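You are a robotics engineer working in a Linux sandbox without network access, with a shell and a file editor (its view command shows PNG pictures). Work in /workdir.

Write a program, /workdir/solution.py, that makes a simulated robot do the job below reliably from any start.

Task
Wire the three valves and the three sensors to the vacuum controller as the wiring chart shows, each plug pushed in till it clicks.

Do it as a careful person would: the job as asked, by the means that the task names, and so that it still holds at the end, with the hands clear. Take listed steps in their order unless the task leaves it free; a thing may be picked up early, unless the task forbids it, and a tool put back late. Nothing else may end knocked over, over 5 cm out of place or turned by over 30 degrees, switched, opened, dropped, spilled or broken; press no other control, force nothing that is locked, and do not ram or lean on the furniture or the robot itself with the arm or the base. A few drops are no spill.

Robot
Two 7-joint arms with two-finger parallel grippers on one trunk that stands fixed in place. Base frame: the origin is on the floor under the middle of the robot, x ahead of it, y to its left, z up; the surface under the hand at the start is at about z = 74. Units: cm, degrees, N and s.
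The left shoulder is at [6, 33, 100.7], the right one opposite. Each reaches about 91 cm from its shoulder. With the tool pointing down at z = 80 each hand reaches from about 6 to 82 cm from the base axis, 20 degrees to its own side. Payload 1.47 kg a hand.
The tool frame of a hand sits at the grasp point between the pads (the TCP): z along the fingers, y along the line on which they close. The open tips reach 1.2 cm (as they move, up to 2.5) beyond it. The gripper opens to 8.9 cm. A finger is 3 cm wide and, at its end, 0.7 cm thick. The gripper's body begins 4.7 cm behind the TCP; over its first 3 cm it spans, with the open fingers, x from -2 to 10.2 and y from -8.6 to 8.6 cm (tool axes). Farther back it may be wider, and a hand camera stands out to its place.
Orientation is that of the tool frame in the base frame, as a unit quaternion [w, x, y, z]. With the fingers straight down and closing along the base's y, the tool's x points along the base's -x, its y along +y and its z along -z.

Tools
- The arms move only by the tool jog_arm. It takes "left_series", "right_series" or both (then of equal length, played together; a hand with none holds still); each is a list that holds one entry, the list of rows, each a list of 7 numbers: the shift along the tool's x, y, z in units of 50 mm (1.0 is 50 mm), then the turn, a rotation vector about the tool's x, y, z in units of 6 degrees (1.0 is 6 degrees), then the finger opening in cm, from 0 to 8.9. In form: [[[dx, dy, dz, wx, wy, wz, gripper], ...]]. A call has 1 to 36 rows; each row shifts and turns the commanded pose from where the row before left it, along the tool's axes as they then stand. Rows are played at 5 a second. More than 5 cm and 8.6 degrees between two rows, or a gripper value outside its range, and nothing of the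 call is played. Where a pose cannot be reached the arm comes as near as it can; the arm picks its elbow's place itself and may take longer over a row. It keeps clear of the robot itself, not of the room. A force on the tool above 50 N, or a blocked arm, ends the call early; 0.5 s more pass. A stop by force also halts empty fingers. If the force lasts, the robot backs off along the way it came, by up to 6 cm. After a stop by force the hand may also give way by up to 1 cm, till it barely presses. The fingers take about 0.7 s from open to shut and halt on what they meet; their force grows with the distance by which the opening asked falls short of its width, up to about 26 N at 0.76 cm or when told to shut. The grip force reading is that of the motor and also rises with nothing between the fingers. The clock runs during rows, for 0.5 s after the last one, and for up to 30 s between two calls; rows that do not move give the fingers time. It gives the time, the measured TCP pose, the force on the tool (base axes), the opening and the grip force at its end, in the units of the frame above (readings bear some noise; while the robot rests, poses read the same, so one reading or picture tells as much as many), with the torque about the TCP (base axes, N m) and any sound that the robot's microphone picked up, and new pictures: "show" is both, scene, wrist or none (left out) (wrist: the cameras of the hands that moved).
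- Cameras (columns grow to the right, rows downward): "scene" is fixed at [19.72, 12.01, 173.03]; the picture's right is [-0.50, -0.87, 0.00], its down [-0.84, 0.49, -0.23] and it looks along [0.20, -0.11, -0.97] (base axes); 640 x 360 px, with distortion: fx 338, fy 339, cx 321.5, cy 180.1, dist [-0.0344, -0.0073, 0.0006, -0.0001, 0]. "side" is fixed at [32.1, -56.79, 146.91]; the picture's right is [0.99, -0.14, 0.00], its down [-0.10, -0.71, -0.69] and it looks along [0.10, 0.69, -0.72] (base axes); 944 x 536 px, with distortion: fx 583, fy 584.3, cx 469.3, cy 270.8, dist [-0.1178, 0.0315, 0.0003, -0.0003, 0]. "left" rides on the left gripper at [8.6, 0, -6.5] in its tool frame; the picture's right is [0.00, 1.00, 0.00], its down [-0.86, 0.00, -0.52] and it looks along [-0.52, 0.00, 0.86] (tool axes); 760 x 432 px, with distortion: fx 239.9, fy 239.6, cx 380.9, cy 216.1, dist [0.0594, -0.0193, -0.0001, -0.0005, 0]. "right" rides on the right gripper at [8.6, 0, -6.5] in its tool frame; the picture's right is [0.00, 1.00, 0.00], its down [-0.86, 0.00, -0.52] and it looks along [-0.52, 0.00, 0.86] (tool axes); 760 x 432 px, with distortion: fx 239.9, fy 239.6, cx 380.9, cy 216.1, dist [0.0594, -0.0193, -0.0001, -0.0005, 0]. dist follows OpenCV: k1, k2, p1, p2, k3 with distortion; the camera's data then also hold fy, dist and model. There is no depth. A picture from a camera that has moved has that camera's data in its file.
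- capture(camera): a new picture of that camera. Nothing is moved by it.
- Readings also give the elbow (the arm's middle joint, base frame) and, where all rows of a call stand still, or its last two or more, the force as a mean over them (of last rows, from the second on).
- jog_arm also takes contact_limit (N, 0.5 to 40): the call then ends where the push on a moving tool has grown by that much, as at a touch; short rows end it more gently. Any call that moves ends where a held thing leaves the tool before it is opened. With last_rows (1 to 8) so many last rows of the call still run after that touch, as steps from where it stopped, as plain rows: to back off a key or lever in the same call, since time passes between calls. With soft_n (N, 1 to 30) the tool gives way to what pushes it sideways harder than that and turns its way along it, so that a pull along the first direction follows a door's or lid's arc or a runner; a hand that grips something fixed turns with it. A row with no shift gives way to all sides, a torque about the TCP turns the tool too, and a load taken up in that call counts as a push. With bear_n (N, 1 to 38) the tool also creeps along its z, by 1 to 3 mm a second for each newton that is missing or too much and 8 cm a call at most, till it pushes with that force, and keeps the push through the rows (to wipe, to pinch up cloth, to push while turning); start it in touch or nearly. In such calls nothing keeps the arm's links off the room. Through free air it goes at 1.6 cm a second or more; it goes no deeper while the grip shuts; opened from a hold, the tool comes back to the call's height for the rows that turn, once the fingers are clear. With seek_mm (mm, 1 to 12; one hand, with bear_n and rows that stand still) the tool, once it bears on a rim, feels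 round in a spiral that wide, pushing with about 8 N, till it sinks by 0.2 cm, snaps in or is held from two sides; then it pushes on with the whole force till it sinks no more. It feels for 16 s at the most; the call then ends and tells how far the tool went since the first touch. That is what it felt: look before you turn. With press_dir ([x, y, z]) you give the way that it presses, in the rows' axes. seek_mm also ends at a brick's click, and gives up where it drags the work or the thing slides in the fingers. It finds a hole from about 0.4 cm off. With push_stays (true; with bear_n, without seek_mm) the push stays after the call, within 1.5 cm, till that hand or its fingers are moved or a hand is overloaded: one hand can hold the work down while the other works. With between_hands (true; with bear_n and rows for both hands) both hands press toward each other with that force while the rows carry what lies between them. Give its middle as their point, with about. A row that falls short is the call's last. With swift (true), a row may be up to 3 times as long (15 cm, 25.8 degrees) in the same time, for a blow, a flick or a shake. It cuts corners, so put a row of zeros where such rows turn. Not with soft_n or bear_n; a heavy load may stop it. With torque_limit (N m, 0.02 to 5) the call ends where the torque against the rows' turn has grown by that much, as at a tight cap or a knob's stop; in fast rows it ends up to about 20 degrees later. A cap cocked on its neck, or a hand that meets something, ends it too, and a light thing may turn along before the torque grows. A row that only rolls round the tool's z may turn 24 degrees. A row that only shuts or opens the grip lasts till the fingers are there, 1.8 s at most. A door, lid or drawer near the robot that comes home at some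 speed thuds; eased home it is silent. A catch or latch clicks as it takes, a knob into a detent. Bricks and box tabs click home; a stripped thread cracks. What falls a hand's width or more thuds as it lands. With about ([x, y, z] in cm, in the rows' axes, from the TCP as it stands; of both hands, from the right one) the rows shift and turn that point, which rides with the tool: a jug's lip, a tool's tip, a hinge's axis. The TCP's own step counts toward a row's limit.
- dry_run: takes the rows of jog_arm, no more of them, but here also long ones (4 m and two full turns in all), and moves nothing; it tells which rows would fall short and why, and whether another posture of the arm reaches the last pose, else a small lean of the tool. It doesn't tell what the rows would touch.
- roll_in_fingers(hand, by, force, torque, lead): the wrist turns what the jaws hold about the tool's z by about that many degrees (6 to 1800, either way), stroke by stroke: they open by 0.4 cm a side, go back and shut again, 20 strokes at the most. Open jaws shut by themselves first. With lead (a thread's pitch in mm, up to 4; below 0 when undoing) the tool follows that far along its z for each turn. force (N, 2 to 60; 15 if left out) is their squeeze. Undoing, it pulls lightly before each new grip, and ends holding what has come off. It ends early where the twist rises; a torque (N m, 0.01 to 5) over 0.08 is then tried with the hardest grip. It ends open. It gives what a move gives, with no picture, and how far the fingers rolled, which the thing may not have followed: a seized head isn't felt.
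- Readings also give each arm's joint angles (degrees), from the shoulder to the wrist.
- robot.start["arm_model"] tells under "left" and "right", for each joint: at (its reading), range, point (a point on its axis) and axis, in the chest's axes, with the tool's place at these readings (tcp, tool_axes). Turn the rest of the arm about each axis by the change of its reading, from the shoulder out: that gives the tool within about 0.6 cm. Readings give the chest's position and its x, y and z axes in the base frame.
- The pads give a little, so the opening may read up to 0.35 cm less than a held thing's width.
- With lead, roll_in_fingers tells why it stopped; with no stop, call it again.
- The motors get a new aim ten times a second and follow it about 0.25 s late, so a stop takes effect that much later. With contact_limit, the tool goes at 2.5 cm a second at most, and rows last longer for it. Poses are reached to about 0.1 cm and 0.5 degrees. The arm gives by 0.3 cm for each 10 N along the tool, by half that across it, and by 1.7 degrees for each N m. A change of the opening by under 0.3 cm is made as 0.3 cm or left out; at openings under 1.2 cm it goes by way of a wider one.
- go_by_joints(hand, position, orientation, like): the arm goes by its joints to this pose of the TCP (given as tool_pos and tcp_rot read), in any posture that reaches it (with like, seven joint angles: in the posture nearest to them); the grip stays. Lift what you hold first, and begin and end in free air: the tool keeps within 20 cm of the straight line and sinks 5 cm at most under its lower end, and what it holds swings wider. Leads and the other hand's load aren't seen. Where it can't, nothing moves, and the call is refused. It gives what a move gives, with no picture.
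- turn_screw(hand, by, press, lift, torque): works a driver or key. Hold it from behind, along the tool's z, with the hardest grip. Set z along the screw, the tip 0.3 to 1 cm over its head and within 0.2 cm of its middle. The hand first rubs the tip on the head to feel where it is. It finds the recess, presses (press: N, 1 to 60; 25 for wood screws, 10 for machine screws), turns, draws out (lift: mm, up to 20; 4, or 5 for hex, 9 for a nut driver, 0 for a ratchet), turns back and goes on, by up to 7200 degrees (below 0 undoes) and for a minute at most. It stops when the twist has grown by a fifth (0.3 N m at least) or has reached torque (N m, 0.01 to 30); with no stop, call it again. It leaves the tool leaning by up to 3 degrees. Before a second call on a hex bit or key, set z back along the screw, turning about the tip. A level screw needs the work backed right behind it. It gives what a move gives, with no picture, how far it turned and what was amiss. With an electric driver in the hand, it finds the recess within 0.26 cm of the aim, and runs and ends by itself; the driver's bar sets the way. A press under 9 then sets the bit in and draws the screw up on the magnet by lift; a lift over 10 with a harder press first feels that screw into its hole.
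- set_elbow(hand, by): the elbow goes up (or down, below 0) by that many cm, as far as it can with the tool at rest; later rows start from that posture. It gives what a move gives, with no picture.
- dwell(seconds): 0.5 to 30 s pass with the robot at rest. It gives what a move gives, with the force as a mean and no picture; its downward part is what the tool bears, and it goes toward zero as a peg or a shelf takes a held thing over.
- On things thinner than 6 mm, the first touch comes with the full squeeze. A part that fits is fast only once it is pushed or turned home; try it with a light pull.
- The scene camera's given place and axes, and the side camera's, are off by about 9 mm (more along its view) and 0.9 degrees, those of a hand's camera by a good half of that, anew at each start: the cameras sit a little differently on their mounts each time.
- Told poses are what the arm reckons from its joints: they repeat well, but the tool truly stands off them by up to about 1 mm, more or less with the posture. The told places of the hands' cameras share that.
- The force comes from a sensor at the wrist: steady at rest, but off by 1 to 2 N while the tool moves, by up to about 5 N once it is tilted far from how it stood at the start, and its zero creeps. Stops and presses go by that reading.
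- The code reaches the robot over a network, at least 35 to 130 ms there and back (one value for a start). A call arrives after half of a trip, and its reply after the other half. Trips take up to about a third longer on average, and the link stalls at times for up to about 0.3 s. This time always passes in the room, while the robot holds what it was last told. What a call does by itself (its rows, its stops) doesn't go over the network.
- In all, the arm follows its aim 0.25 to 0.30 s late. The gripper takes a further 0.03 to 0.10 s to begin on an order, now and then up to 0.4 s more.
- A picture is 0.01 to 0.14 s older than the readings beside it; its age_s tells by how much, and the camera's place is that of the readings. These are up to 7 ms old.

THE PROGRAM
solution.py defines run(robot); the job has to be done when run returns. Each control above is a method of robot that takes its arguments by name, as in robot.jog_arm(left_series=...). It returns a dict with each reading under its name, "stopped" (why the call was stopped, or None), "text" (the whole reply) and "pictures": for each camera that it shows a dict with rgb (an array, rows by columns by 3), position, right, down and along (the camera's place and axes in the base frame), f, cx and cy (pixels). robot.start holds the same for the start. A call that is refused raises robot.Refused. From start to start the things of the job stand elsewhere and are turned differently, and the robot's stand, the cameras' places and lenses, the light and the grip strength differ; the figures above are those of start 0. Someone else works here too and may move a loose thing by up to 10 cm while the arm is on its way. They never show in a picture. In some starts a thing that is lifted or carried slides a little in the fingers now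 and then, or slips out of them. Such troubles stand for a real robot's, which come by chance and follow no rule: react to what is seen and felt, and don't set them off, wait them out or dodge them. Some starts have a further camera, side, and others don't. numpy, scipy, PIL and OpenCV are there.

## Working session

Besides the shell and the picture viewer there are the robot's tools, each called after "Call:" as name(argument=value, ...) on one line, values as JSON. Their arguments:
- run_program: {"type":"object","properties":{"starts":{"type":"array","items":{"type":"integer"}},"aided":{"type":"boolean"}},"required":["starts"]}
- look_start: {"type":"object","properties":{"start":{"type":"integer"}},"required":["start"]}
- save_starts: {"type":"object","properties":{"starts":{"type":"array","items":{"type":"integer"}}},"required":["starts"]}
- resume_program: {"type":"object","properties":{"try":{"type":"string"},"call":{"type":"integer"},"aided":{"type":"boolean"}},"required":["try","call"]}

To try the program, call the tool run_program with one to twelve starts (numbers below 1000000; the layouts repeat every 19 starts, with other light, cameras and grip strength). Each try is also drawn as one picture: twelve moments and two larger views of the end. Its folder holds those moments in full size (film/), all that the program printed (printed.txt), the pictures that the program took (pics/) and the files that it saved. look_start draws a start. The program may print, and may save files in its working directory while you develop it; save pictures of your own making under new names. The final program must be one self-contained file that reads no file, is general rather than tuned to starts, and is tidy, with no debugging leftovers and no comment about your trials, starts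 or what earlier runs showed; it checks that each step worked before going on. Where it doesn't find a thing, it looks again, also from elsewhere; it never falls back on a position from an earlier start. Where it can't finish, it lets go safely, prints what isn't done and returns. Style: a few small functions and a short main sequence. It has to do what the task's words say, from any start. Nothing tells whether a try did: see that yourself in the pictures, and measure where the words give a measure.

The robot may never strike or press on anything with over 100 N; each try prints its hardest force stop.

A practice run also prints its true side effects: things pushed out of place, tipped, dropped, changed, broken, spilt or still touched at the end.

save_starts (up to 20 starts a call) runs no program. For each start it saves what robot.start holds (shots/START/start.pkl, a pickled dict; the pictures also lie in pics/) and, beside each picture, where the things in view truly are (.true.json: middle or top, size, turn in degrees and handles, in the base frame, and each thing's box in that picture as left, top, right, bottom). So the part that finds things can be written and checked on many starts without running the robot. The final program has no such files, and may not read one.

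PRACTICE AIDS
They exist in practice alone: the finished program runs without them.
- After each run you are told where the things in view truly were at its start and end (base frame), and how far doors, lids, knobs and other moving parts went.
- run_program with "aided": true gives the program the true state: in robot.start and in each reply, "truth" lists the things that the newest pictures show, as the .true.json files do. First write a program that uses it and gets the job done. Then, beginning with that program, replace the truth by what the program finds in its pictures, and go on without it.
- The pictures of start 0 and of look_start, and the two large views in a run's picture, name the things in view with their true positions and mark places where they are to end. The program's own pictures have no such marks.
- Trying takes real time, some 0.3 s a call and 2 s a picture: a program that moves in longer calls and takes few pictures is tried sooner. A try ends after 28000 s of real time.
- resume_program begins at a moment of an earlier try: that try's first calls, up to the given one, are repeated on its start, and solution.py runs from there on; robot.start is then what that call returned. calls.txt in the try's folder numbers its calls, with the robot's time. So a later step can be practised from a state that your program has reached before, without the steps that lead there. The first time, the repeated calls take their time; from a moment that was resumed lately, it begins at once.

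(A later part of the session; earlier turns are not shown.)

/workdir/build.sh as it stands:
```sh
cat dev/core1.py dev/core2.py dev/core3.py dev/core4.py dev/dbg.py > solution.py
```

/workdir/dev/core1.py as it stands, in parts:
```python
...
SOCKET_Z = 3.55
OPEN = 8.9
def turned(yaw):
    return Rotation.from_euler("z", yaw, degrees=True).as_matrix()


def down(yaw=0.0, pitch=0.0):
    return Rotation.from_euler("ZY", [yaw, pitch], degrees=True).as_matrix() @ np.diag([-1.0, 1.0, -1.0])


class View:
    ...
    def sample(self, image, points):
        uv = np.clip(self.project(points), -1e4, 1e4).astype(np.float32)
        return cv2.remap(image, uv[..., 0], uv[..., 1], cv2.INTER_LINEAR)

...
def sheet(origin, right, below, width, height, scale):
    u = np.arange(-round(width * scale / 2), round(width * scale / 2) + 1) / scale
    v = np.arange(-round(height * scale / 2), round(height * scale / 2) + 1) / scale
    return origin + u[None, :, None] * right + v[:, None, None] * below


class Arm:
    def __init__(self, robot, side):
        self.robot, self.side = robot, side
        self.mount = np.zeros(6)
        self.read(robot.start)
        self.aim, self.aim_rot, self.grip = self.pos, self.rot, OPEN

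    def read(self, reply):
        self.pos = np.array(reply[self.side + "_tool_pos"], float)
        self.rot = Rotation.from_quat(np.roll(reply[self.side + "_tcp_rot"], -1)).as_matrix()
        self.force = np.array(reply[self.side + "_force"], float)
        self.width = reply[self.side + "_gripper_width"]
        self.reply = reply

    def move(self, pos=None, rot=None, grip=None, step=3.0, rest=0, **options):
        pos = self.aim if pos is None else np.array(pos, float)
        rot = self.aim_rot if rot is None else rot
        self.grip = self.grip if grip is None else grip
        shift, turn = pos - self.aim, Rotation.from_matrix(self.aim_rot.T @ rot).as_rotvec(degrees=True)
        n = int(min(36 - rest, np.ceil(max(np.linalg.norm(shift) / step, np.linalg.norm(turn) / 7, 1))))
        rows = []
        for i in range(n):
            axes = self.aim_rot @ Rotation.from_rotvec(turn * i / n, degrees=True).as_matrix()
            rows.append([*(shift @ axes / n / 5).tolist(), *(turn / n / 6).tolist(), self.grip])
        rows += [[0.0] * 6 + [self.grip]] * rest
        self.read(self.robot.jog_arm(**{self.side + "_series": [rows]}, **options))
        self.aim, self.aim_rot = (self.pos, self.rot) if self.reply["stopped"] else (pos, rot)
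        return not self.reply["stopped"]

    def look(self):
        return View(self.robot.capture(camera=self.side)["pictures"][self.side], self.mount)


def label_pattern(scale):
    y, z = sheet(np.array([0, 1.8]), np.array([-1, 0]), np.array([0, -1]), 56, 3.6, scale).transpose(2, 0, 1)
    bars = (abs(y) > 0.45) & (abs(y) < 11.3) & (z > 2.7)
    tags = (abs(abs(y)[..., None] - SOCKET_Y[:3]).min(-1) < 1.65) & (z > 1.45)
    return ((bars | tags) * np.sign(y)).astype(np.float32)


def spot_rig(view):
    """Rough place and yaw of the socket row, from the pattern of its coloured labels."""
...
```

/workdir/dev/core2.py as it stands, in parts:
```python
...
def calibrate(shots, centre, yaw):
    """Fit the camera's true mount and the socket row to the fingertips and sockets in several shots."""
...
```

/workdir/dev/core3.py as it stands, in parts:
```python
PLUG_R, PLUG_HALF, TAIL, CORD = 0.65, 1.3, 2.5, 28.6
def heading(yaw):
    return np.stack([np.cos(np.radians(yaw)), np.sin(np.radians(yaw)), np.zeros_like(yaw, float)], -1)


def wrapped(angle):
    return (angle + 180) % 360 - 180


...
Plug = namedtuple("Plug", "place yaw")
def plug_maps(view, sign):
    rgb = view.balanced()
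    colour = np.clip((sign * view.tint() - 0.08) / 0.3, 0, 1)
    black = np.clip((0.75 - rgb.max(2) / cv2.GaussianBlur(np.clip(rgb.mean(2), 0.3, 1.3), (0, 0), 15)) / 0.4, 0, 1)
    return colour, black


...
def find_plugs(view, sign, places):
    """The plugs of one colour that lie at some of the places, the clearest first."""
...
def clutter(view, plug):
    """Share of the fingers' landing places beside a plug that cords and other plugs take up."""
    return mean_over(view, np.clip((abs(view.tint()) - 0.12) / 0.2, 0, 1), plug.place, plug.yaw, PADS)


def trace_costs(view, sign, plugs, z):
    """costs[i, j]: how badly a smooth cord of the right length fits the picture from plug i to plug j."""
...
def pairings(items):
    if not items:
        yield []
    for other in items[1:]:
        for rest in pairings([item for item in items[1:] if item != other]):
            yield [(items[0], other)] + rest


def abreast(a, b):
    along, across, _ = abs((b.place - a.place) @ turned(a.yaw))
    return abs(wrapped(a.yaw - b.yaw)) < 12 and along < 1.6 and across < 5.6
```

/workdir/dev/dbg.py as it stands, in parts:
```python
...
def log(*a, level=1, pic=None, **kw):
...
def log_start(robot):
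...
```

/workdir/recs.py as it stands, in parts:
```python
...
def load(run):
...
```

View /workdir/v/z.png

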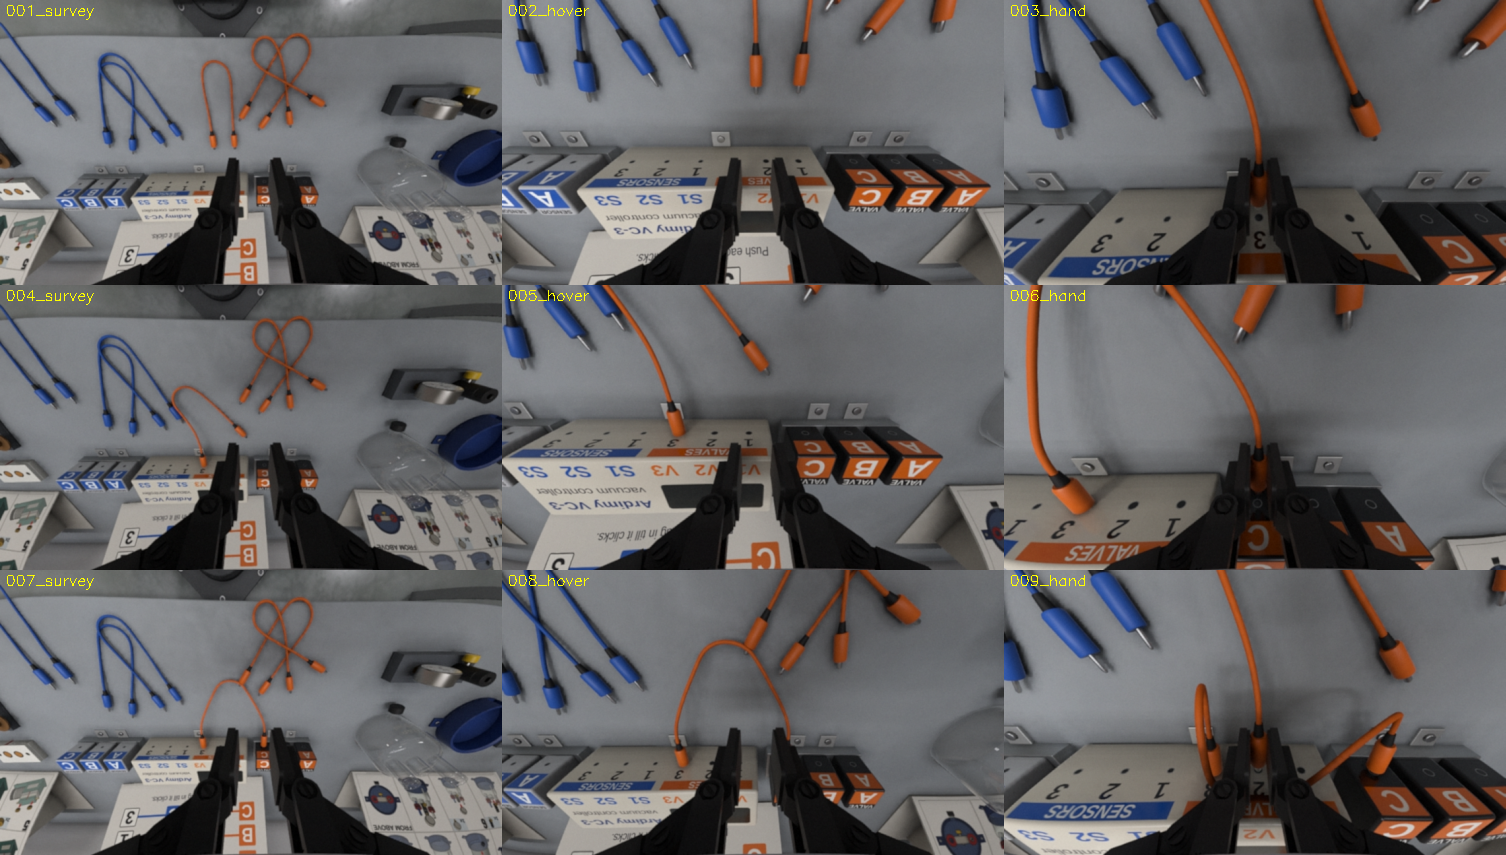

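```bash
cd /workdir && cat runs/009_start0/printed.txt | cut -c1-230; cat runs/007_start0/log.txt | grep -E 'inhand|hover|survey' | cut -c1-200; grep -E '^#.*>' runs/007_start0/log.txt | cut -c8-150 | sort | uniq -c | sort -rn | head -12
```

```text
start [49.7  15.45 79.41] rot [0.   0.11 0.11] F [-0.1 -0.1 -0.2] M [0.02, -0.01, 0.01]  ([50.4, 15.5, 77.5], 90.0, 90)
step 0 [50.16 15.44 79.46] rot [0.   0.11 0.  ] F [-1.1 -1.4  0.9] M [0.04, 0.02, -0.03]  ([50.9, 15.5, 77.6], 90.0, 91)
step 1 [50.32 15.43 79.47] rot [0.11 0.34 0.  ] F [-4.8 -0.5  2.1] M [0.04, 0.0, 0.0]  
step 2 [50.43 15.43 79.45] rot [ 0.23  0.11 -0.11] F [-7.2 -0.2  1.9] M [0.02, 0.04, 0.01]  ([51.1, 15.5, 77.6], 90.0, 91)
step 3 [50.5  15.43 79.45] rot [ 0.11  0.11 -0.23] F [-9.5  0.3  1.6] M [0.03, 0.1, 0.02]  
step 4 [50.54 15.42 79.47] rot [0.   0.46 0.23] F [-11.5  -1.2   1. ] M [0.04, 0.16, -0.02]  ([51.3, 15.5, 77.6], 90.0, 91)
step 5 [50.63 15.43 79.46] rot [0.   0.34 0.  ] F [-14.8   0.1   1.6] M [0.04, 0.21, 0.01]  
step 6 [50.89 15.45 79.47] rot [0.   0.34 0.  ] F [-13.2  -0.1  -0.8] M [0.03, 0.27, 0.01]  ([51.6, 15.5, 77.6], 90.0, 91)
step 7 [51.04 15.43 79.47] rot [ 0.    0.34 -0.23] F [-15.6   0.    0. ] M [0.05, 0.35, 0.06] SNAP 
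end [51.04 15.43 79.47] rot [ 0.    0.34 -0.23] F [-15.6   0.    0. ] M [0.05, 0.35, 0.06] SNAP ([51.8, 15.5, 77.6], 90.0, 91)
[51.95 15.37 79.99]
   19 [001_survey] survey 6 6 (([38.61  7.5 ] -26) ([40.54 10.91] -26) ([42.55 21.51] 6) ([41.03 33.61] -18) ([42.78 17.93] 8) ([39.45 29.28] -18))
   21 [002_hover] hover (([42.94 18.01] 7.40 0.00)) TRUE [-0.14  0.01  0.01] dyaw 1 tilt 90
   29 [003_hand] inhand -0.86 2.22 0.12 1.20 TRUE [-0.74  0.07  1.92] yaw 90.0 tilt 90
   36 [004_survey] survey 5 5 (([45.56 24.12] 35) ([38.77  7.83] -24) ([39.38 29.25] -18) ([40.88 33.58] -17) ([41.   10.99] -26))
   38 [005_hover] hover (([45.7  24.29] 36.30 0.00)) TRUE [0.   0.01 0.11] dyaw -0 tilt 90
   46 [006_hand] inhand -1.24 1.86 0.16 1.19 TRUE [-0.37  0.08  2.44] yaw 90.0 tilt 90
   56 [007_survey] survey 4 4 (([38.75  7.83] -23) ([40.66 11.16] -27) ([40.88 33.63] -17) ([39.38 29.28] -17))
   58 [008_hover] hover (([38.89  7.89] -24.70 0.00)) TRUE [-0.13  0.06  0.11] dyaw 1 tilt 90
   66 [009_hand] inhand -1.92 1.08 0.16 1.18 TRUE [0.46 0.14 1.91] yaw 90.0 tilt 89
   76 [010_survey] survey 3 3 (([39.43 29.29] -18) ([40.86 33.64] -18) ([49.23 12.74] 6))
   78 [011_hover] hover (([48.92 12.74] 8.70 0.00)) TRUE [-0.11  0.08  0.11] dyaw 0 tilt 90
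   86 [012_hand] inhand -1.92 1.30 0.11 1.11 TRUE [0.31 0.08 1.99] yaw 90.0 tilt 90
   94 [013_survey] survey 2 2 (([40.85 33.61] -17) ([39.42 29.26] -18))
   96 [014_hover] hover (([41.05 33.74] -17.90 0.00)) TRUE [-0.13 -0.09  0.01] dyaw -1 tilt 90
  104 [015_hand] inhand -1.72 1.52 0.18 1.11 TRUE [0.17 0.07 1.9 ] yaw 90.0 tilt 90
  113 [016_survey] survey 1 1 (([45.53 23.01] -32))
  115 [017_hover] hover (([45.89 22.95] -33.40 0.01)) TRUE [-0.1  -0.01  0.11] dyaw -1 tilt 90
  123 [018_hand] inhand -1.36 1.66 0.12 1.19 TRUE [-0.22  0.03  1.96] yaw 90.0 tilt 90
  150 [020_survey] survey 6 6 (([48.13  2.1 ] 0) ([ 46.25 -19.41] 1) ([ 38.64 -10.85] -18) ([40.   -6.46] -17) ([ 46.52 -24.01] 0) ([48.02 -2.52] -1))
  152 [021_hover] hover (([ 38.63 -10.87] -16.40 0.00)) TRUE [ 0.07 -0.01 -0.03] dyaw -1 tilt 90
  160 [022_hand] inhand -0.92 2.04 0.03 1.01 TRUE [-0.79  0.01  2.05] yaw 90.0 tilt 90
  170 [023_survey] survey 5 5 (([ 46.48 -23.99] 0) ([47.93  2.09] 0) ([ 46.29 -19.39] 1) ([44.03 -4.88] 48) ([47.91 -2.53] -1))
  172 [024_hover] hover (([44.14 -4.92] 47.70 0.00)) TRUE [ 0.06  0.1  -0.03] dyaw 0 tilt 90
  180 [025_hand] inhand -0.80 2.12 0.03 0.95 TRUE [-0.91 -0.04  2.  ] yaw 91.0 tilt 90
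  190 [026_survey] survey 4 4 (([ 46.36 -19.39] 0) ([ 46.69 -24.02] 0) ([47.94 -2.5 ] -1) ([48.31  2.11] 1))
  192 [027_hover] hover (([47.95 -2.54] 0.70 0.00)) TRUE [ 0.05 -0.06 -0.03] dyaw -2 tilt 90
  200 [028_hand] inhand -0.78 2.20 0.00 0.99 TRUE [-0.96  0.02  2.02] yaw 90.0 tilt 90
  207 [029_survey] survey 3 3 (([ 46.54 -19.42] 1) ([48.59  1.91] 29) ([ 46.51 -24.03] 0))
  209 [030_hover] hover (([48.55  1.82] 27.20 0.01)) TRUE [0.08 0.05 0.07] dyaw 3 tilt 90
  217 [031_hand] inhand -1.88 1.00 0.00 1.10 TRUE [ 0.24 -0.    2.12] yaw 90.0 tilt 90
  225 [032_survey] survey 2 2 (([ 46.29 -19.47] 1) ([ 46.44 -24.07] 0))
  227 [033_hover] hover (([ 46.47 -24.08] 3.50 0.00))
  235 [034_hand] inhand -1.84 1.14 -0.02 1.09
  245 [035_survey] survey 1 1 (([ 50.51 -18.39] -19))
  247 [036_hover] hover (([ 50.34 -18.37] -20.70 0.13))
  255 [037_survey] survey 1 1 (([ 50.5  -18.37] -19))
  257 [038_hover] hover (([ 50.35 -18.44] -20.00 0.14))
  265 [039_survey] survey 1 1 (([ 50.53 -18.33] -18))
  267 [040_hover] hover (([ 50.39 -18.41] -19.40 0.15))
      6      > stops so far: 1, the hardest at 50 N
      2      > stopped in row 7 (right hand): the force on the tool changed by as much as was asked; the commanded pose now lies on the row's line, as 
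      2      > stopped in row 6 (right hand): the force on the tool changed by as much as was asked; the commanded pose now lies on the row's line, as 
      2      > stopped in row 2 (right hand): the force on the tool changed by as much as was asked; the commanded pose now lies on the row's line, as 
      2      > stopped in row 11 (left hand): the force on the tool changed by as much as was asked; the commanded pose now lies on the row's line, as 
      2      > stopped in row 10 (left hand): the force on the tool changed by as much as was asked; the commanded pose now lies on the row's line, as 
      2      > heard: snap
      1      > the right tool went since the first touch: [1.51, 0.07, 0.17] | heard: snap | stopped in row 9 (right hand): it sank and bears again, or
      1      > the right tool went since the first touch: [1.42, 0.05, 0.18] | heard: snap | stopped in row 9 (right hand): it sank and bears again, or
      1      > the left tool went since the first touch: [0.23, 0.06, 0.09]
      1      > stops so far: 1, the hardest at 50 N | stopped in row 2 (right hand): the force on the tool passed its limit at 50 N (the readings are f
      1      > stops so far: 1, the hardest at 50 N | stopped in row 2 (right hand): the force on the tool changed by as much as was asked; the command
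```

```bash
cd /workdir && python3 -c "
import pickle
s=pickle.load(open('shots/0/start.pkl','rb'))
for side in ('left','right'):
    m=s['arm_model'][side]
    print(side, m if not isinstance(m,dict) else {k:v for k,v in m.items()})
" | cut -c1-1500; grep -n "stopped in row 7" runs/007_start0/log.txt | head -1 | cut -c1-400; sed -n 20,24p runs/007_start0/calls.txt | cut -c1-200
```

```text
left {'at': [45.46, -30.96, -23.21, 117.66, -11.64, 91.13, -154.95], 'range': [[-175.0, 175.0], [-116.0, 118.0], [-175.0, 175.0], [-3.0, 181.0], [-175.0, 175.0], [-95.0, 178.0], [-175.0, 175.0]], 'point': [[6.0, 33.0, 0.0], [6.0, 33.0, 0.0], [-4.57, 43.74, 25.13], [-0.19, 42.24, 27.61], [31.36, 29.25, 35.91], [31.36, 29.25, 35.91], [38.25, 26.02, 26.21]], 'axis': [[0.0, 0.0, -1.0], [0.7128, 0.7014, 0.0], [0.3608, -0.3666, -0.8576], [0.4181, 0.8855, -0.2027], [-0.9059, 0.423, -0.0207], [0.4231, 0.9061, -0.0011], [-0.0004, 0.0013, 1.0]], 'slides': [False, False, False, False, False, False, False], 'tcp': [38.25, 26.0, 11.23], 'tool_axes': [[-1.0, -0.0003, -0.0004], [-0.0003, 1.0, -0.0014], [0.0004, -0.0013, -1.0]]}
right {'at': [45.39, -8.94, -16.18, 112.17, -2.57, 76.26, -149.97], 'range': [[-175.0, 175.0], [-116.0, 118.0], [-175.0, 175.0], [-3.0, 181.0], [-175.0, 175.0], [-95.0, 178.0], [-175.0, 175.0]], 'point': [[6.0, -33.0, 0.0], [6.0, -33.0, 0.0], [2.8, -36.24, 28.94], [7.34, -33.72, 29.73], [37.92, -16.47, 29.22], [37.92, -16.47, 29.22], [44.53, -12.66, 19.54]], 'axis': [[0.0, 0.0, 1.0], [-0.7119, 0.7023, 0.0], [-0.1091, -0.1106, 0.9879], [-0.4903, 0.8705, 0.0433], [0.8419, 0.4859, -0.2346], [-0.5, 0.866, -0.0003], [0.0027, 0.0012, -1.0]], 'slides': [False, False, False, False, False, False, False], 'tcp': [44.57, -12.64, 4.56], 'tool_axes': [[-1.0, 0.0005, -0.0027], [0.0005, 1.0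, 0.0012], [0.0027, 0.0012, -1.0]]}
15:#  31       > stopped in row 7 (left hand): the force on the tool changed by as much as was asked; the commanded pose now lies on the row's line, as far along as the tool got
20 26.4 s jog_arm
21 26.5 s capture
22 27.8 s jog_arm
23 28.9 s jog_arm
24 30.7 s jog_arm
```

```bash
cd /workdir && cat > dev/e7.py <<'EOF'
def run(robot):
    np.set_printoptions(precision=1, suppress=True, linewidth=200)
    out = open('log.txt', 'w')
    a, b = Arm(robot, 'left'), Arm(robot, 'right')
    def yaw(a): return np.degrees(np.arctan2(-a.rot[1, 0], -a.rot[0, 0]))
    def extra(r): return ' | '.join(l for l in r['text'].split('\n') if not l.startswith(('time', 'left_', 'right_', 'chest')))[:330]
    for arm, s in ((a, 1), (b, -1)):
        other = b if s > 0 else a
        other.move([30, -42 * s, 102], down())
        for x, y in ((40, -8), (58, -8), (40, 12), (58, 12), (40, 35), (58, 35)):
            arm.move([x, y * s, 90], down(), 2.2)
            j0 = np.array(arm.reply[arm.side + '_joint angles'])
            res = []
            for t in (-60, -90):
                r = robot.dry_run(**{arm.side + '_series': [[[0, 0, 0, 0, 0, -t * s / 6, 2.2]]]})
                if x == 40 and y == 12: print(t, {k: str(v)[:400] for k, v in r.items()}, file=out)
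                res.append(extra(r)[:60])
            arm.move(rot=down(-100 * s))
            y1, p1, e1 = yaw(arm), arm.pos, extra(arm.reply)
            j1 = np.array(arm.reply[arm.side + '_joint angles'])
            arm.aim, arm.aim_rot = arm.pos, arm.rot
            arm.move(rot=down())
            print(arm.side, x, y, j0, '->', round(y1), p1, j1, 'back', round(yaw(arm)), arm.pos, res, file=out)
            if x == 40: print('    ', e1, file=out)
            arm.aim, arm.aim_rot = arm.pos, arm.rot
EOF
cat dev/core1.py dev/e7.py > solution.py
```

```text
(no output)
```

Call:
run_program(starts=[0], aided=true)

```text
start 0: the program ran to its end; ended at 106 s after 62 calls; force stops 0; side effects: none; picture: runs/010_start0/film.png
truly, at the start (base frame, cm): orange lead middle [31.5, 13.6, 74.5]; orange plug middle [40.6, 11.0, 74.6], turned 64.0 degrees; orange plug middle [38.6, 7.6, 74.6], turned 63.0 degrees; orange lead middle [33.6, 18.9, 74.3]; orange plug middle [42.6, 21.6, 74.6], turned 96.0 degrees; orange plug middle [42.8, 18.0, 74.6], turned 98.0 degrees; orange lead middle [31.5, 34.5, 74.3]; orange plug middle [40.9, 33.7, 74.6], turned 71.0 degrees; orange plug middle [39.4, 29.4, 74.6], turned 71.0 degrees; blue lead middle [38.6, -0.2, 74.3]; blue plug middle [48.1, 2.0, 74.6], turned 89.0 degrees; blue plug middle [48.0, -2.6, 74.6], turned 89.0 degrees; blue lead middle [30.3, -5.9, 74.3]; blue plug middle [40.0, -6.5, 74.6], turned 73.0 degrees; blue plug middle [38.7, -10.9, 74.6], turned 73.0 degrees; blue lead middle [37.0, -22.0, 74.3]
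truly, at the end (base frame, cm): orange lead middle [31.5, 13.6, 74.5]; orange plug middle [40.6, 11.0, 74.6], turned 64.0 degrees; orange plug middle [38.6, 7.6, 74.6], turned 63.0 degrees; orange lead middle [33.6, 18.9, 74.3]; orange plug middle [42.6, 21.6, 74.6], turned 96.0 degrees; orange plug middle [42.8, 18.0, 74.6], turned 98.0 degrees; orange lead middle [31.5, 34.5, 74.3]; orange plug middle [40.9, 33.7, 74.6], turned 71.0 degrees; orange plug middle [39.4, 29.4, 74.6], turned 71.0 degrees; blue lead middle [38.6, -0.2, 74.3]; blue plug middle [48.1, 2.0, 74.6], turned 89.0 degrees; blue plug middle [48.0, -2.6, 74.6], turned 89.0 degrees; blue lead middle [30.3, -5.9, 74.3]; blue plug middle [40.0, -6.5, 74.6], turned 73.0 degrees; blue plug middle [38.7, -10.9, 74.6], turned 73.0 degrees; blue lead middle [37.0, -22.0, 74.3]
```

```bash
cd /workdir && cat runs/010_start0/log.txt | cut -c1-700
```

```text
left 40 -8 [  56.9   16.    -7.2  108.2    2.4   56.2 -131.3] -> -90 [39.9 -8.  90. ] [  -7.2   92.   111.8  102.3  -87.2  111.7 -175.1] back 0 [40. -8. 90.] ['every row is in reach', 'every row is in reach']
     left hand out of reach, approached as far as the arm can: row 14 (row 14: joint 7 at its end (1 is at the shoulder); short by 0.0 cm and 3.0 degrees) | left joints allow a turn about the tool's z of: [0.0, -350.0]
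left 58 -8 [   4.4   84.8  107.    61.6  -93.5  107.6 -113.8] -> -62 [58. -8. 90.] [   3.9   84.2  105.8   61.9  -92.3  106.7 -175.4] back 0 [57.9 -8.1 90. ] ['every row is in reach', 'left hand would fall short: row 1 (row 1: joint 7 at its end']
-60 {'stopped': 'None', 'text': 'every row is in reach', 'every row is in reach': '', 'truth': "[{'name': 'orange lead', 'centre': [31.5, 13.6, 74.5], 'corners': [[25.9, 15.1, 74.3], [36.7, 8.6, 74.6], [38.7, 12.0, 74.6], [27.9, 17.8, 74.7]], 'top_z': 74.7}, {'name': 'orange plug', 'centre': [40.6, 11.0, 74.6], 'size': [1.3, 1.3, 4.8], 'yaw': 64.0, 'tilt': 90, 'foot_top_z': [73.9, 75.4]}, {'name': 'orange plug', 'centre': [38.6, 7.6, 74.6], 'size': [1.3, 1.3, 4.8], 'yaw': 63.0, 'tilt': 90, '", 'pictures': '{}'}
-90 {'stopped': 'None', 'text': 'left hand would fall short: row 1 (row 1: joint 2, 7 at its end (1 is at the shoulder); short by 0.1 cm and 5.0 degrees; another posture of the arm reaches the last pose)', 'left hand would fall short': 'row 1 (row 1: joint 2, 7 at its end (1 is at the shoulder); short by 0.1 cm and 5.0 degrees; another posture of the arm reaches the last pose)', 'truth': "[{'name': 'orange lead', 'centre': [31.5, 13.6, 74.5], 'corners': [[25.9, 15.1, 74.3], [36.7, 8.6, 74.6], [38.7, 12.0, 74.6], [27.9, 17.8, 74.7]], 'top_z': 74.7}, {'name': 'orange plug', 'centre': [40.6, 11.0, 74.6], 'size': [1.3, 1.3, 4.8], 'yaw': 64.0, 'tilt': 90, 'foot_top_z': [73.9, 75.4]}, {'name': 'or
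left 40 12 [-43.8  96.9 115.3 130.  -78.6 113.8 -93.1] -> -85 [39.9 12.  90. ] [ -30.4  117.8  128.6  129.9  -90.5  136.1 -175.4] back 0 [39.9 12.  89.9] ['every row is in reach', 'left hand would fall short: row 1 (row 1: joint 2, 7 at its ']
     left hand out of reach, approached as far as the arm can: row 14 (row 14: joint 2, 7 at its end (1 is at the shoulder); short by 0.1 cm and 6.0 degrees) | left joints allow a turn about the tool's z of: [0.0, -350.0]
left 58 12 [ -32.    89.2  109.6   94.9  -86.9  109.3 -116.4] -> -59 [58.  12.  89.9] [ -31.1   91.7  111.8   95.   -89.4  111.7 -175.6] back 0 [58.  12.  89.9] ['every row is in reach', 'left hand would fall short: row 1 (row 1: joint 7 at its end']
left 40 35 [ -87.2   97.8  117.6  140.8  -73.1  113.2 -124.8] -> -55 [40.  35.  90.2] [ -73.5  117.8  127.5  139.5  -81.4  134.7 -175.4] back 0 [40.  34.9 90.2] ['left hand would fall short: row 1 (row 1: joint 2, 7 at its ', 'left hand would fall short: row 1 (row 1: joint 2, 7 at its ']
     left hand out of reach, approached as far as the arm can: row 9 (row 9: joint 2, 7 at its end (1 is at the shoulder); short by 0.1 cm and 5.0 degrees) | left joints allow a turn about the tool's z of: [0.0, -360.0]
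left 58 35 [ -62.9   88.5  109.   104.8  -83.3  108.  -136.9] -> -39 [58.  35.  89.8] [ -58.7   98.4  116.7  104.6  -91.6  118.  -175.3] back 0 [58.  35.1 89.8] ['left hand would fall short: row 1 (row 1: joint 7 at its end', 'left hand would fall short: row 1 (row 1: joint 7 at its end']
right 40 -8 [  69.7   17.2  -21.5  107.8    7.4   56.6 -134.9] -> 90 [40.1  8.  89.9] [  -8.2   89.2  109.5  102.   -85.1  109.1 -175.2] back 0 [40.   8.  89.9] ['every row is in reach', 'every row is in reach']
     right hand out of reach, approached as far as the arm can: row 14 (row 14: joint 7 at its end (1 is at the shoulder); short by 0.0 cm and 3.0 degrees) | right joints allow a turn about the tool's z of: [350.0, 0.0]
right 58 -8 [   3.7   82.9  103.8   61.4  -90.2  105.5 -114. ] -> 61 [58.1  8.  90. ] [   3.8   82.7  103.5   61.5  -90.   105.3 -175.3] back 0 [58.  8. 90.] ['every row is in reach', 'right hand would fall short: row 1 (row 1: joint 7 at its en']
-60 {'stopped': 'None', 'text': 'every row is in reach', 'every row is in reach': '', 'truth': "[{'name': 'orange lead', 'centre': [31.5, 13.6, 74.5], 'corners': [[25.9, 15.1, 74.3], [36.7, 8.6, 74.6], [38.7, 12.0, 74.6], [27.9, 17.8, 74.7]], 'top_z': 74.7}, {'name': 'orange plug', 'centre': [40.6, 11.0, 74.6], 'size': [1.3, 1.3, 4.8], 'yaw': 64.0, 'tilt': 90, 'foot_top_z': [73.9, 75.4]}, {'name': 'orange plug', 'centre': [38.6, 7.6, 74.6], 'size': [1.3, 1.3, 4.8], 'yaw': 63.0, 'tilt': 90, '", 'pictures': '{}'}
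-90 {'stopped': 'None', 'text': 'right hand would fall short: row 1 (row 1: joint 2, 7 at its end (1 is at the shoulder); short by 0.1 cm and 5.0 degrees; another posture of the arm reaches the last pose)', 'right hand would fall short': 'row 1 (row 1: joint 2, 7 at its end (1 is at the shoulder); short by 0.1 cm and 5.0 degrees; another posture of the arm reaches the last pose)', 'truth': "[{'name': 'orange lead', 'centre': [31.5, 13.6, 74.5], 'corners': [[25.9, 15.1, 74.3], [36.7, 8.6, 74.6], [38.7, 12.0, 74.6], [27.9, 17.8, 74.7]], 'top_z': 74.7}, {'name': 'orange plug', 'centre': [40.6, 11.0, 74.6], 'size': [1.3, 1.3, 4.8], 'yaw': 64.0, 'tilt': 90, 'foot_top_z': [73.9, 75.4]}, {'name': '
right 40 12 [-45.   94.9 114.5 130.3 -77.6 111.6 -93.4] -> 85 [ 39.9 -12.   90. ] [ -30.   117.7  128.8  129.4  -90.3  136.3 -175.3] back 0 [ 39.9 -11.9  90. ] ['every row is in reach', 'right hand would fall short: row 1 (row 1: joint 2, 7 at its']
     right hand out of reach, approached as far as the arm can: row 14 (row 14: joint 2, 7 at its end (1 is at the shoulder); short by 0.1 cm and 6.0 degrees) | right joints allow a turn about the tool's z of: [350.0, 0.0]
right 58 12 [ -31.7   89.2  109.7   94.9  -87.4  109.6 -116.3] -> 59 [ 57.9 -12.1  89.9] [ -31.7   90.3  110.5   95.1  -88.1  110.4 -175.2] back 0 [ 58.  -12.   89.9] ['every row is in reach', 'right hand would fall short: row 1 (row 1: joint 7 at its en']
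right 40 35 [ -87.    99.3  117.8  140.9  -73.7  114.3 -124.7] -> 55 [ 39.9 -35.   90. ] [ -74.   117.8  127.1  140.   -81.7  134.4 -175.5] back 0 [ 39.9 -35.   89.9] ['right hand would fall short: row 1 (row 1: joint 2, 7 at its', 'right hand would fall short: row 1 (row 1: joint 2, 7 at its']
     right hand out of reach, approached as far as the arm can: row 9 (row 9: joint 2, 7 at its end (1 is at the shoulder); short by 0.1 cm and 5.0 degrees) | right joints allow a turn about the tool's z of: [360.0, 0.0]
right 58 35 [ -63.    88.2  109.   104.8  -83.   107.8 -136.5] -> 39 [ 57.8 -34.8  90. ] [ -60.8   94.6  113.7  105.3  -88.1  113.9 -175.1] back 0 [ 57.8 -34.9  90. ] ['right hand would fall short: row 1 (row 1: joint 7 at its en', 'right hand would fall short: row 1 (row 1: joint 7 at its en']
```

```bash
cd /workdir
python3 - <<'EOF'
s=open('/workdir/dev/core1.py').read()
a=s.index('class Arm:'); b=s.index('def label_pattern')
s=s[:a]+'''class Arm:
    """One arm: goal is the pose last asked for, aim the commanded pose that new rows add to."""

    def __init__(self, robot, side):
        self.robot, self.side, self.mount = robot, side, np.zeros(6)
        self.read(robot.start)
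        self.goal, self.goal_rot, self.grip = self.pos, self.rot, OPEN

    def read(self, reply):
        self.aim = self.pos = np.array(reply[self.side + "_tool_pos"], float)
        self.aim_rot = self.rot = Rotation.from_quat(np.roll(reply[self.side + "_tcp_rot"], -1)).as_matrix()
        self.force = np.array(reply[self.side + "_force"], float)
        self.width = reply[self.side + "_gripper_width"]
        self.clicked = any(line.startswith("heard") and ("snap" in line or "click" in line) for line in reply["text"].splitlines())
        self.reply = reply

    def move(self, pos=None, rot=None, grip=None, step=3.0, rest=0, loaded=False, **options):
        """Go straight to a pose; False if the call was stopped. Under load the tool lags behind its aim."""
        pos = self.goal if pos is None else np.array(pos, float)
        rot = self.goal_rot if rot is None else rot
        self.goal, self.goal_rot, self.grip = pos, rot, self.grip if grip is None else grip
        shift, turn = pos - self.aim, Rotation.from_matrix(self.aim_rot.T @ rot).as_rotvec(degrees=True)
        n = int(min(36 - rest, np.ceil(max(np.linalg.norm(shift) / step, np.linalg.norm(turn) / 7, 1))))
        axes = [self.aim_rot @ Rotation.from_rotvec(turn * i / n, degrees=True).as_matrix() for i in range(n)]
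        rows = [[*(shift @ a / n / 5).tolist(), *(turn / n / 6).tolist(), self.grip] for a in axes]
        rows += [[0.0] * 6 + [self.grip]] * rest
        self.read(self.robot.jog_arm(**{self.side + "_series": [rows]}, **options))
        if self.reply["stopped"]:
            self.goal, self.goal_rot = self.pos, self.rot
        elif loaded:
            self.aim, self.aim_rot = pos, rot
        return not self.reply["stopped"]

    def set_grip(self, grip):
        self.move(self.aim, self.aim_rot, grip, rest=2)

    def look(self):
        return View(self.robot.capture(camera=self.side)["pictures"][self.side], self.mount)


'''+s[b:]
open('/workdir/dev/core1.py','w').write(s)
EOF
cat > dev/core4.py <<'EOF'


GRASP_BACK, GRASP_UP, AJAR, CARRY = 0.9, 2.0, 2.2, 10.0
SURVEY_POSES = (-16.5, 13, 26), (-15, 5, 24), (-15, 21, 24), (-20, 13, 22), (-12, 9, 20), (-12, 18, 20)


class Station:
    """One hand, the colour of its leads (+1 orange, -1 blue) and the sockets as that hand measures them."""

    def __init__(self, robot, side, sign):
        self.arm, self.sign = Arm(robot, side), sign
        self.pin = 1.0 if sign > 0 else 1.4

    def at(self, ahead, left, up):
        return self.centre + turned(self.yaw) @ [ahead, left, up - SOCKET_Z]

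    def park(self):
        self.arm.move([*self.arm.pos[:2], max(self.arm.pos[2], 95)])
        self.arm.move([30, 42 * self.sign, 102], down(), OPEN)

    def locate(self):
        arm, s = self.arm, self.sign
        arm.move([33, 4 + 6 * s, 100], down(0, -25), OPEN)
        score, self.centre, self.yaw = spot_rig(arm.look())
        shots = []
        for ahead, left, up, pitch in ((-9, 5, 12.5, -25), (-9, 17, 12.5, 0), (-4.2, 20.6, 6.5, 0), (-4.2, 13, 6.5, 0), (-4.2, 5.7, 6.5, 0)):
            arm.move(self.at(ahead, s * left, up), down(self.yaw, pitch))
            shots.append(dict(picture=arm.look().picture, pos=arm.pos, rot=arm.rot))
        q, self.sockets, seen, res = calibrate(shots[::-1], self.centre, self.yaw)
        arm.mount, self.centre, self.yaw = q[:6], q[6:9], q[9]
        self.bench, self.ahead = self.centre[2] - SOCKET_Z, heading(self.yaw)
        log('cal', q[:10], [len(x) for x in seen], res[22:].std())
        arm.move(self.at(-6, s * 5.7, 13))

    def survey(self, attempt, n, anchor=None, before=()):
        arm = self.arm
        ahead, left, up = SURVEY_POSES[attempt % len(SURVEY_POSES)]
        arm.move(self.at(ahead, left * self.sign, up), down(self.yaw), AJAR)
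        view = arm.look()
        places = sheet(self.at(-16.5, 13 * self.sign, PLUG_R), -turned(self.yaw) @ Y, -self.ahead, 64, 32, 4)
        plugs = find_plugs(view, self.sign, places)[:n]
        log('survey', len(plugs), n, [(p.place[:2], int(p.yaw)) for p in plugs], pic='survey')
        if len(plugs) < n:
            return view, None
        ends = plugs if anchor is None else [Plug(self.sockets[anchor] - PLUG_HALF * self.ahead, self.yaw)] + plugs
        costs = trace_costs(view, self.sign, ends, self.bench + 0.3)
        raw = costs.copy()
        costs -= 3 * np.array([[abreast(a, b) for b in ends] for a in ends])
        if anchor is not None:
            costs[0] += [4 * any(np.linalg.norm(p.place - b.place) < 0.3 and abs(wrapped(p.yaw - b.yaw)) < 6 for b in before) for p in ends]
        ranked = sorted((sum(costs[pair] for pair in pairs), pairs) for pairs in pairings(list(range(len(ends)))))
        other = [c for c, pairs in ranked if pairs[0] != ranked[0][1][0]]
        log('  pairs', ranked[0][1], np.array([raw[p] for p in ranked[0][1]]), 'margin', other[0] - ranked[0][0] if other else None)
        return view, [(ends[a], ends[b]) for a, b in ranked[0][1]]

    def plan(self, view, leads, links):
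        def loop(link):
            a, b = self.sockets[list(link)] - 3.8 * self.ahead
            t = np.linspace(0, 1, 30)[:, None]
            depth = 0.5 * np.sqrt(CORD ** 2 - 1.3 * np.sum((a - b) ** 2))
            return a + (b - a) * t * t * (3 - 2 * t) - 3.7 * depth * t * (1 - t) * self.ahead

        def cost(steps):
            total = 0
            for k, (lead, link) in enumerate(steps):
                total += (np.linalg.norm((lead[0].place + lead[1].place - self.sockets[list(link)].sum(0))[1] / 2) / 10) ** 2
                for later, _ in steps[k + 1:]:
                    for p in later:
                        total += 2 * np.exp(-(np.linalg.norm((loop(link) - p.place + 0.9 * heading(p.yaw))[:, :2], axis=1).min() / 2.5) ** 2)
            return total + 10 * min(clutter(view, p) for p in steps[0][0])

        def first_cost(k):
            away = (self.sockets[link[k]] - lead[k].place)[1] * (1 - 2 * k)
            inner = (k == 1) == (self.sign > 0)
            return max(away, -6 * away) * (1 if inner else 1.5) + (0 if inner else 4) + 200 * clutter(view, lead[k])

        lead, link = min((list(zip(a, b)) for a in permutations(leads) for b in permutations(links)), key=cost)[0]
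        lead = sorted(lead, key=lambda p: -(p.place - 8 * heading(p.yaw))[1])
        k = min((0, 1), key=first_cost)
        return lead[k], link[k], link[1 - k]

    def pick(self, plug, attempt):
        arm = self.arm
        arm.move([plug.place[0] + 6, plug.place[1], self.bench + 12], down(self.yaw), AJAR)
        view = arm.look()
        near = find_plugs(view, self.sign, sheet(plug.place, -Y, -X, 3, 3, 6))
        log('hover', [(p.place[:2], round(p.yaw, 1), round(clutter(view, p), 3)) for p in near], pic='hover', plug=near[0] if near else None)
        if not near:
            return False
        plug = near[0]
        along = heading(plug.yaw)
        backs = np.arange(0, 5.1, 0.5)
        crowding = np.array([clutter(view, Plug(plug.place - b * along, plug.yaw)) for b in backs])
        back = backs[(crowding + 0.004 * backs).argmin()]
        covered = clutter(view, Plug(plug.place + 2.5 * along, plug.yaw)) > 0.02
        log('  entry', back, covered, crowding)
        spot = plug.place - GRASP_BACK * along + GRASP_UP * Z
        arm.move(spot - back * along + (CARRY - 2.6) * Z, down(plug.yaw))
        short = np.degrees(Rotation.from_matrix(arm.rot @ down(plug.yaw).T).magnitude())
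        if short > 2:
            log('  SHORT', short)
        arm.move(spot - back * along + 4 * Z)
        if not arm.move(spot - back * along, step=0.5, contact_limit=5):
            log('  touch at', arm.pos - spot + back * along)
        if back:
            if not arm.move([*spot[:2], arm.goal[2]], step=0.5, contact_limit=6):
                log('  slide stopped at', arm.pos - spot)
        arm.set_grip(0.0)
        self.drop = arm.pos[2] - plug.place[2]
        log('grasp', arm.pos - spot, arm.width, arm.force)
        if not 1.1 < arm.width < 1.45:
            arm.set_grip(AJAR)
            arm.move(arm.pos + 9 * Z)
            return False
        if back or covered:
            arm.move(arm.pos + 0.4 * Z - max(back, 2.5) * along, step=0.5, contact_limit=6)
        if not arm.move([*arm.pos[:2], self.bench + CARRY], step=0.5, contact_limit=8):
            log('  LIFT STOPPED', arm.force, arm.width)
        return True

    def in_hand(self):
        arm = self.arm
        view = arm.look()
        points = sheet(arm.pos + arm.rot @ [-1, 0, self.drop - 0.6], -arm.rot @ X, arm.rot @ Y, 8, 2, 50)
        colour = view.sample(plug_maps(view, self.sign)[0], points)
        line = colour[42:59].mean(0) > 0.5
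        labels, _ = ndi.label(line)
        run = np.nonzero(labels == np.bincount(labels[line]).argmax())[0] if line.any() else np.array([0])
        rear, front = run[0] / 50 - 3, run[-1] / 50 - 3
        mid = colour[:, run[len(run) // 3:]].mean(1)
        side = (mid @ np.arange(len(mid)) / mid.sum() - 50) / 50
        log('inhand', round(rear, 2), round(front, 2), round(side, 3), round(mid.sum() / 50, 2), arm.width, pic='hand', drop=self.drop, arm=arm)
        return rear, front, side

    def press(self, home, zero, most):
        """Push toward home in short steps that give way to side forces and tilt; True at the click."""
        arm, straight = self.arm, down(self.yaw)
        for _ in range(24):
            force = arm.force - zero
            push, gap = -force @ self.ahead, (home - arm.pos) @ self.ahead
            if push > most or gap < -0.6:
                break
            tilt = Rotation.from_matrix(arm.rot @ straight.T).as_rotvec()
            shift = (0.25 + max(0, gap - self.pin - 0.15)) * self.ahead + 0.035 * (force + push * self.ahead) + 0.04 * (push > 1.5) * Z
            moved = arm.move(arm.aim + shift, Rotation.from_rotvec(-0.7 * tilt).as_matrix() @ arm.aim_rot, loaded=True)
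            log('     p', arm.pos - home, arm.force - zero, np.degrees(Rotation.from_matrix(arm.rot @ straight.T).as_rotvec()), arm.width, arm.clicked, level=2)
            if arm.clicked or not moved:
                break
        clicked = arm.clicked
        log('  press', clicked, arm.pos - home, arm.force - zero)
        arm.move(arm.pos, straight)
        return clicked or arm.clicked

    def insert(self, index):
        arm, ahead = self.arm, self.ahead
        home = self.sockets[index] + self.drop * Z - (GRASP_BACK + PLUG_HALF) * ahead
        start = home - (self.pin + 0.8) * ahead
        for pos in ([*start[:2], self.bench + CARRY], start):
            if not arm.move(pos, down(self.yaw), step=0.6, contact_limit=8):
                log('  CARRY STOPPED', arm.pos - pos, arm.force, arm.width)
        if arm.width < 1.0:
            log('  LOST')
            arm.set_grip(AJAR)
            arm.move([*arm.pos[:2], self.bench + 12])
            return False
        self.in_hand()
        start = home - (self.pin + 0.4) * ahead
        for _ in range(3):
            arm.move(start)
            if np.linalg.norm((start - arm.pos)[1:]) < 0.05:
                break
        log('  aligned', start - arm.pos, np.degrees(Rotation.from_matrix(arm.rot @ down(self.yaw).T).as_rotvec()), arm.force)
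        zero = arm.force
        ok = self.press(home, zero, 24)
        if not ok:
            arm.look()
            log('  after', arm.pos - home, arm.force, pic='fail', arm=arm)
            if (home - arm.pos) @ ahead > self.pin - 0.3:
                arm.move(start)
                arm.move(arm.aim, arm.aim_rot, rest=8, bear_n=9, press_dir=[-1, 0, 0], seek_mm=6)
                ok = arm.clicked
                log('  seek', arm.pos - home, arm.force, np.degrees(Rotation.from_matrix(arm.rot @ down(self.yaw).T).as_rotvec()), ok, arm.reply['stopped'])
                ok = ok or self.press(home, zero, 24)
        arm.set_grip(AJAR)
        arm.move([*(arm.pos - 0.3 * ahead)[:2], self.bench + 12], down(self.yaw), step=1.5)
        log('INSERT', index, ok, socket=self.sockets[index])
        return ok

    def wire(self, links):
        links = list(links)
        while links:
            for attempt in range(4):
                view, leads = self.survey(attempt, 2 * len(links))
                if leads:
                    plug, first, second = self.plan(view, leads, links)
                    if self.pick(plug, attempt) and self.insert(first):
                        break
            else:
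                return log('FAIL first')
            before = [p for lead in leads for p in lead]
            for attempt in range(4):
                view, leads = self.survey(attempt, 2 * len(links) - 1, first, before)
                if leads and self.pick(leads[0][1], attempt) and self.insert(second):
                    break
            else:
                return log('FAIL second')
            links.remove(tuple(sorted((first, second))))


def run(robot):
    log_start(robot)
    stations = Station(robot, "left", 1), Station(robot, "right", -1)
    for s in stations:
        s.park()
    for s, links in zip(stations, ([(0, 4), (1, 3), (2, 5)], [(7, 9), (6, 10), (8, 11)])):
        s.locate()
        s.wire(links)
        s.arm.move(s.at(-12, 13 * s.sign, 22), down(s.yaw), OPEN); s.arm.look(); log('end', pic='end')
        s.park()
EOF
sh build.sh; python3 -m pyflakes solution.py 2>/dev/null | head; python3 -c "import ast;ast.parse(open('solution.py').read())"
```

```text
(no output)
```

Call:
run_program(starts=[0,12,4], aided=true)

```text
start 0: the program ran to its end; ended at 546 s after 387 calls; force stops 0; side effects: none; picture: runs/011_start0/film.png
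truly, at the start (base frame, cm): orange lead middle [31.5, 13.6, 74.5]; orange plug middle [40.6, 11.0, 74.6], turned 64.0 degrees; orange plug middle [38.6, 7.6, 74.6], turned 63.0 degrees; orange lead middle [33.6, 18.9, 74.3]; orange plug middle [42.6, 21.6, 74.6], turned 96.0 degrees; orange plug middle [42.8, 18.0, 74.6], turned 98.0 degrees; orange lead middle [31.5, 34.5, 74.3]; orange plug middle [40.9, 33.7, 74.6], turned 71.0 degrees; orange plug middle [39.4, 29.4, 74.6], turned 71.0 degrees; blue lead middle [38.6, -0.2, 74.3]; blue plug middle [48.1, 2.0, 74.6], turned 89.0 degrees; blue plug middle [48.0, -2.6, 74.6], turned 89.0 degrees; blue lead middle [30.3, -5.9, 74.3]; blue plug middle [40.0, -6.5, 74.6], turned 73.0 degrees; blue plug middle [38.7, -10.9, 74.6], turned 73.0 degrees; blue lead middle [37.0, -22.0, 74.3]
truly, at the end (base frame, cm): orange lead middle [43.2, 14.8, 76.3]; orange plug middle [51.8, 21.8, 77.6], turned 90.0 degrees; orange plug middle [51.8, 7.9, 77.6], turned 90.0 degrees; orange lead middle [42.9, 21.0, 75.8]; orange plug middle [51.7, 26.5, 77.6], turned 90.0 degrees; orange plug middle [51.7, 15.6, 77.5], turned 88.0 degrees; orange lead middle [44.1, 21.4, 76.7]; orange plug middle [51.7, 31.2, 77.6], turned 90.0 degrees; orange plug middle [51.8, 11.7, 77.6], turned 90.0 degrees; blue lead middle [43.0, -5.0, 75.9]; blue plug middle [52.0, 0.3, 77.6], turned 90.0 degrees; blue plug middle [52.0, -9.8, 77.6], turned 90.0 degrees; blue lead middle [44.0, -5.2, 76.3]; blue plug middle [52.0, 4.1, 77.6], turned 90.0 degrees; blue plug middle [51.9, -14.5, 77.6], turned 89.0 degrees; blue lead middle [43.4, -11.3, 76.6]

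start 12: the program ran to its end; ended at 482 s after 346 calls; force stops 0; side effects: none; picture: runs/011_start12/film.png
truly, at the start (base frame, cm): orange lead middle [34.6, 7.6, 74.3]; orange plug middle [43.8, 10.1, 74.6], turned 91.0 degrees; orange plug middle [43.8, 5.5, 74.6], turned 91.0 degrees; orange lead middle [30.4, 19.3, 74.3]; orange plug middle [39.4, 16.6, 74.6], turned 59.0 degrees; orange plug middle [37.2, 12.5, 74.6], turned 60.0 degrees; orange lead middle [30.2, 18.6, 74.9]; orange plug middle [35.2, 26.3, 74.6], turned -29.0 degrees; orange plug middle [38.5, 21.5, 74.6], turned -76.0 degrees; blue lead middle [33.6, -7.6, 74.5]; blue plug middle [41.4, -1.9, 74.7], turned 113.0 degrees; blue plug middle [43.1, -5.8, 74.7], turned 111.0 degrees; blue lead middle [35.0, -11.1, 74.3]; blue plug middle [44.8, -11.7, 74.6], turned 72.0 degrees; blue plug middle [43.1, -16.1, 74.6], turned 76.0 degrees; blue lead middle [28.4, -25.7, 74.3]
truly, at the end (base frame, cm): orange lead middle [43.2, 9.8, 75.8]; orange plug middle [51.7, 16.8, 77.5], turned 90.0 degrees; orange plug middle [51.7, 2.9, 77.5], turned 89.0 degrees; orange lead middle [44.2, 16.4, 76.3]; orange plug middle [51.7, 26.2, 77.6], turned 90.0 degrees; orange plug middle [51.8, 6.7, 77.6], turned 90.0 degrees; orange lead middle [42.9, 16.0, 76.5]; orange plug middle [51.7, 10.5, 77.7], turned -89.0 degrees; orange plug middle [51.7, 21.5, 77.6], turned -90.0 degrees; blue lead middle [45.2, -11.5, 77.2]; blue plug middle [51.9, -14.8, 77.6], turned -90.0 degrees; blue plug middle [51.9, -4.7, 77.6], turned -89.0 degrees; blue lead middle [47.7, -16.5, 78.2]; blue plug middle [51.9, -8.5, 77.6], turned 90.0 degrees; blue plug middle [51.9, -24.2, 77.6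], turned 89.0 degrees; blue lead middle [43.9, -10.3, 76.5]

start 4: the program ran to its end; ended at 459 s after 313 calls; force stops 0; side effects: none; picture: runs/011_start4/film.png
truly, at the start (base frame, cm): orange lead middle [27.5, -8.3, 74.3]; orange plug middle [35.2, -2.9, 74.6], turned 111.0 degrees; orange plug middle [36.9, -7.2, 74.6], turned 111.0 degrees; orange lead middle [30.7, 3.6, 74.3]; orange plug middle [39.0, 8.3, 74.6], turned 106.0 degrees; orange plug middle [40.2, 3.9, 74.6], turned 106.0 degrees; orange lead middle [30.7, 23.2, 74.3]; orange plug middle [39.7, 20.3, 74.6], turned 58.0 degrees; orange plug middle [37.3, 16.4, 74.6], turned 58.0 degrees; blue lead middle [25.5, -11.9, 74.5]; blue plug middle [35.2, -11.5, 74.7], turned 83.0 degrees; blue plug middle [34.5, -15.4, 74.6], turned 81.0 degrees; blue lead middle [23.4, -23.5, 74.4]; blue plug middle [32.4, -22.1, 74.6], turned -76.0 degrees; blue plug middle [32.1, -26.6, 74.7], turned -116.0 degrees; blue lead middle [33.1, -35.0, 74.3]
truly, at the end (base frame, cm): orange lead middle [38.2, -0.1, 76.3]; orange plug middle [46.8, 6.8, 77.6], turned 90.0 degrees; orange plug middle [46.8, -7.1, 77.6], turned 90.0 degrees; orange lead middle [38.0, 5.9, 75.9]; orange plug middle [46.7, 11.5, 77.6], turned 90.0 degrees; orange plug middle [46.8, 0.5, 77.6], turned 90.0 degrees; orange lead middle [39.1, 6.5, 76.7]; orange plug middle [46.7, 16.2, 77.7], turned 90.0 degrees; orange plug middle [46.8, -3.3, 77.6], turned 89.0 degrees; blue lead middle [39.1, -20.2, 76.1]; blue plug middle [47.0, -10.9, 77.6], turned 90.0 degrees; blue plug middle [47.0, -29.5, 77.6], turned 91.0 degrees; blue lead middle [38.2, -23.0, 75.4]; blue plug middle [46.8, -24.8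, 77.5], turned -91.0 degrees; blue plug middle [45.4, -28.5, 74.6], turned -140.0 degrees; blue lead middle [33.1, -35.0, 74.3]
```

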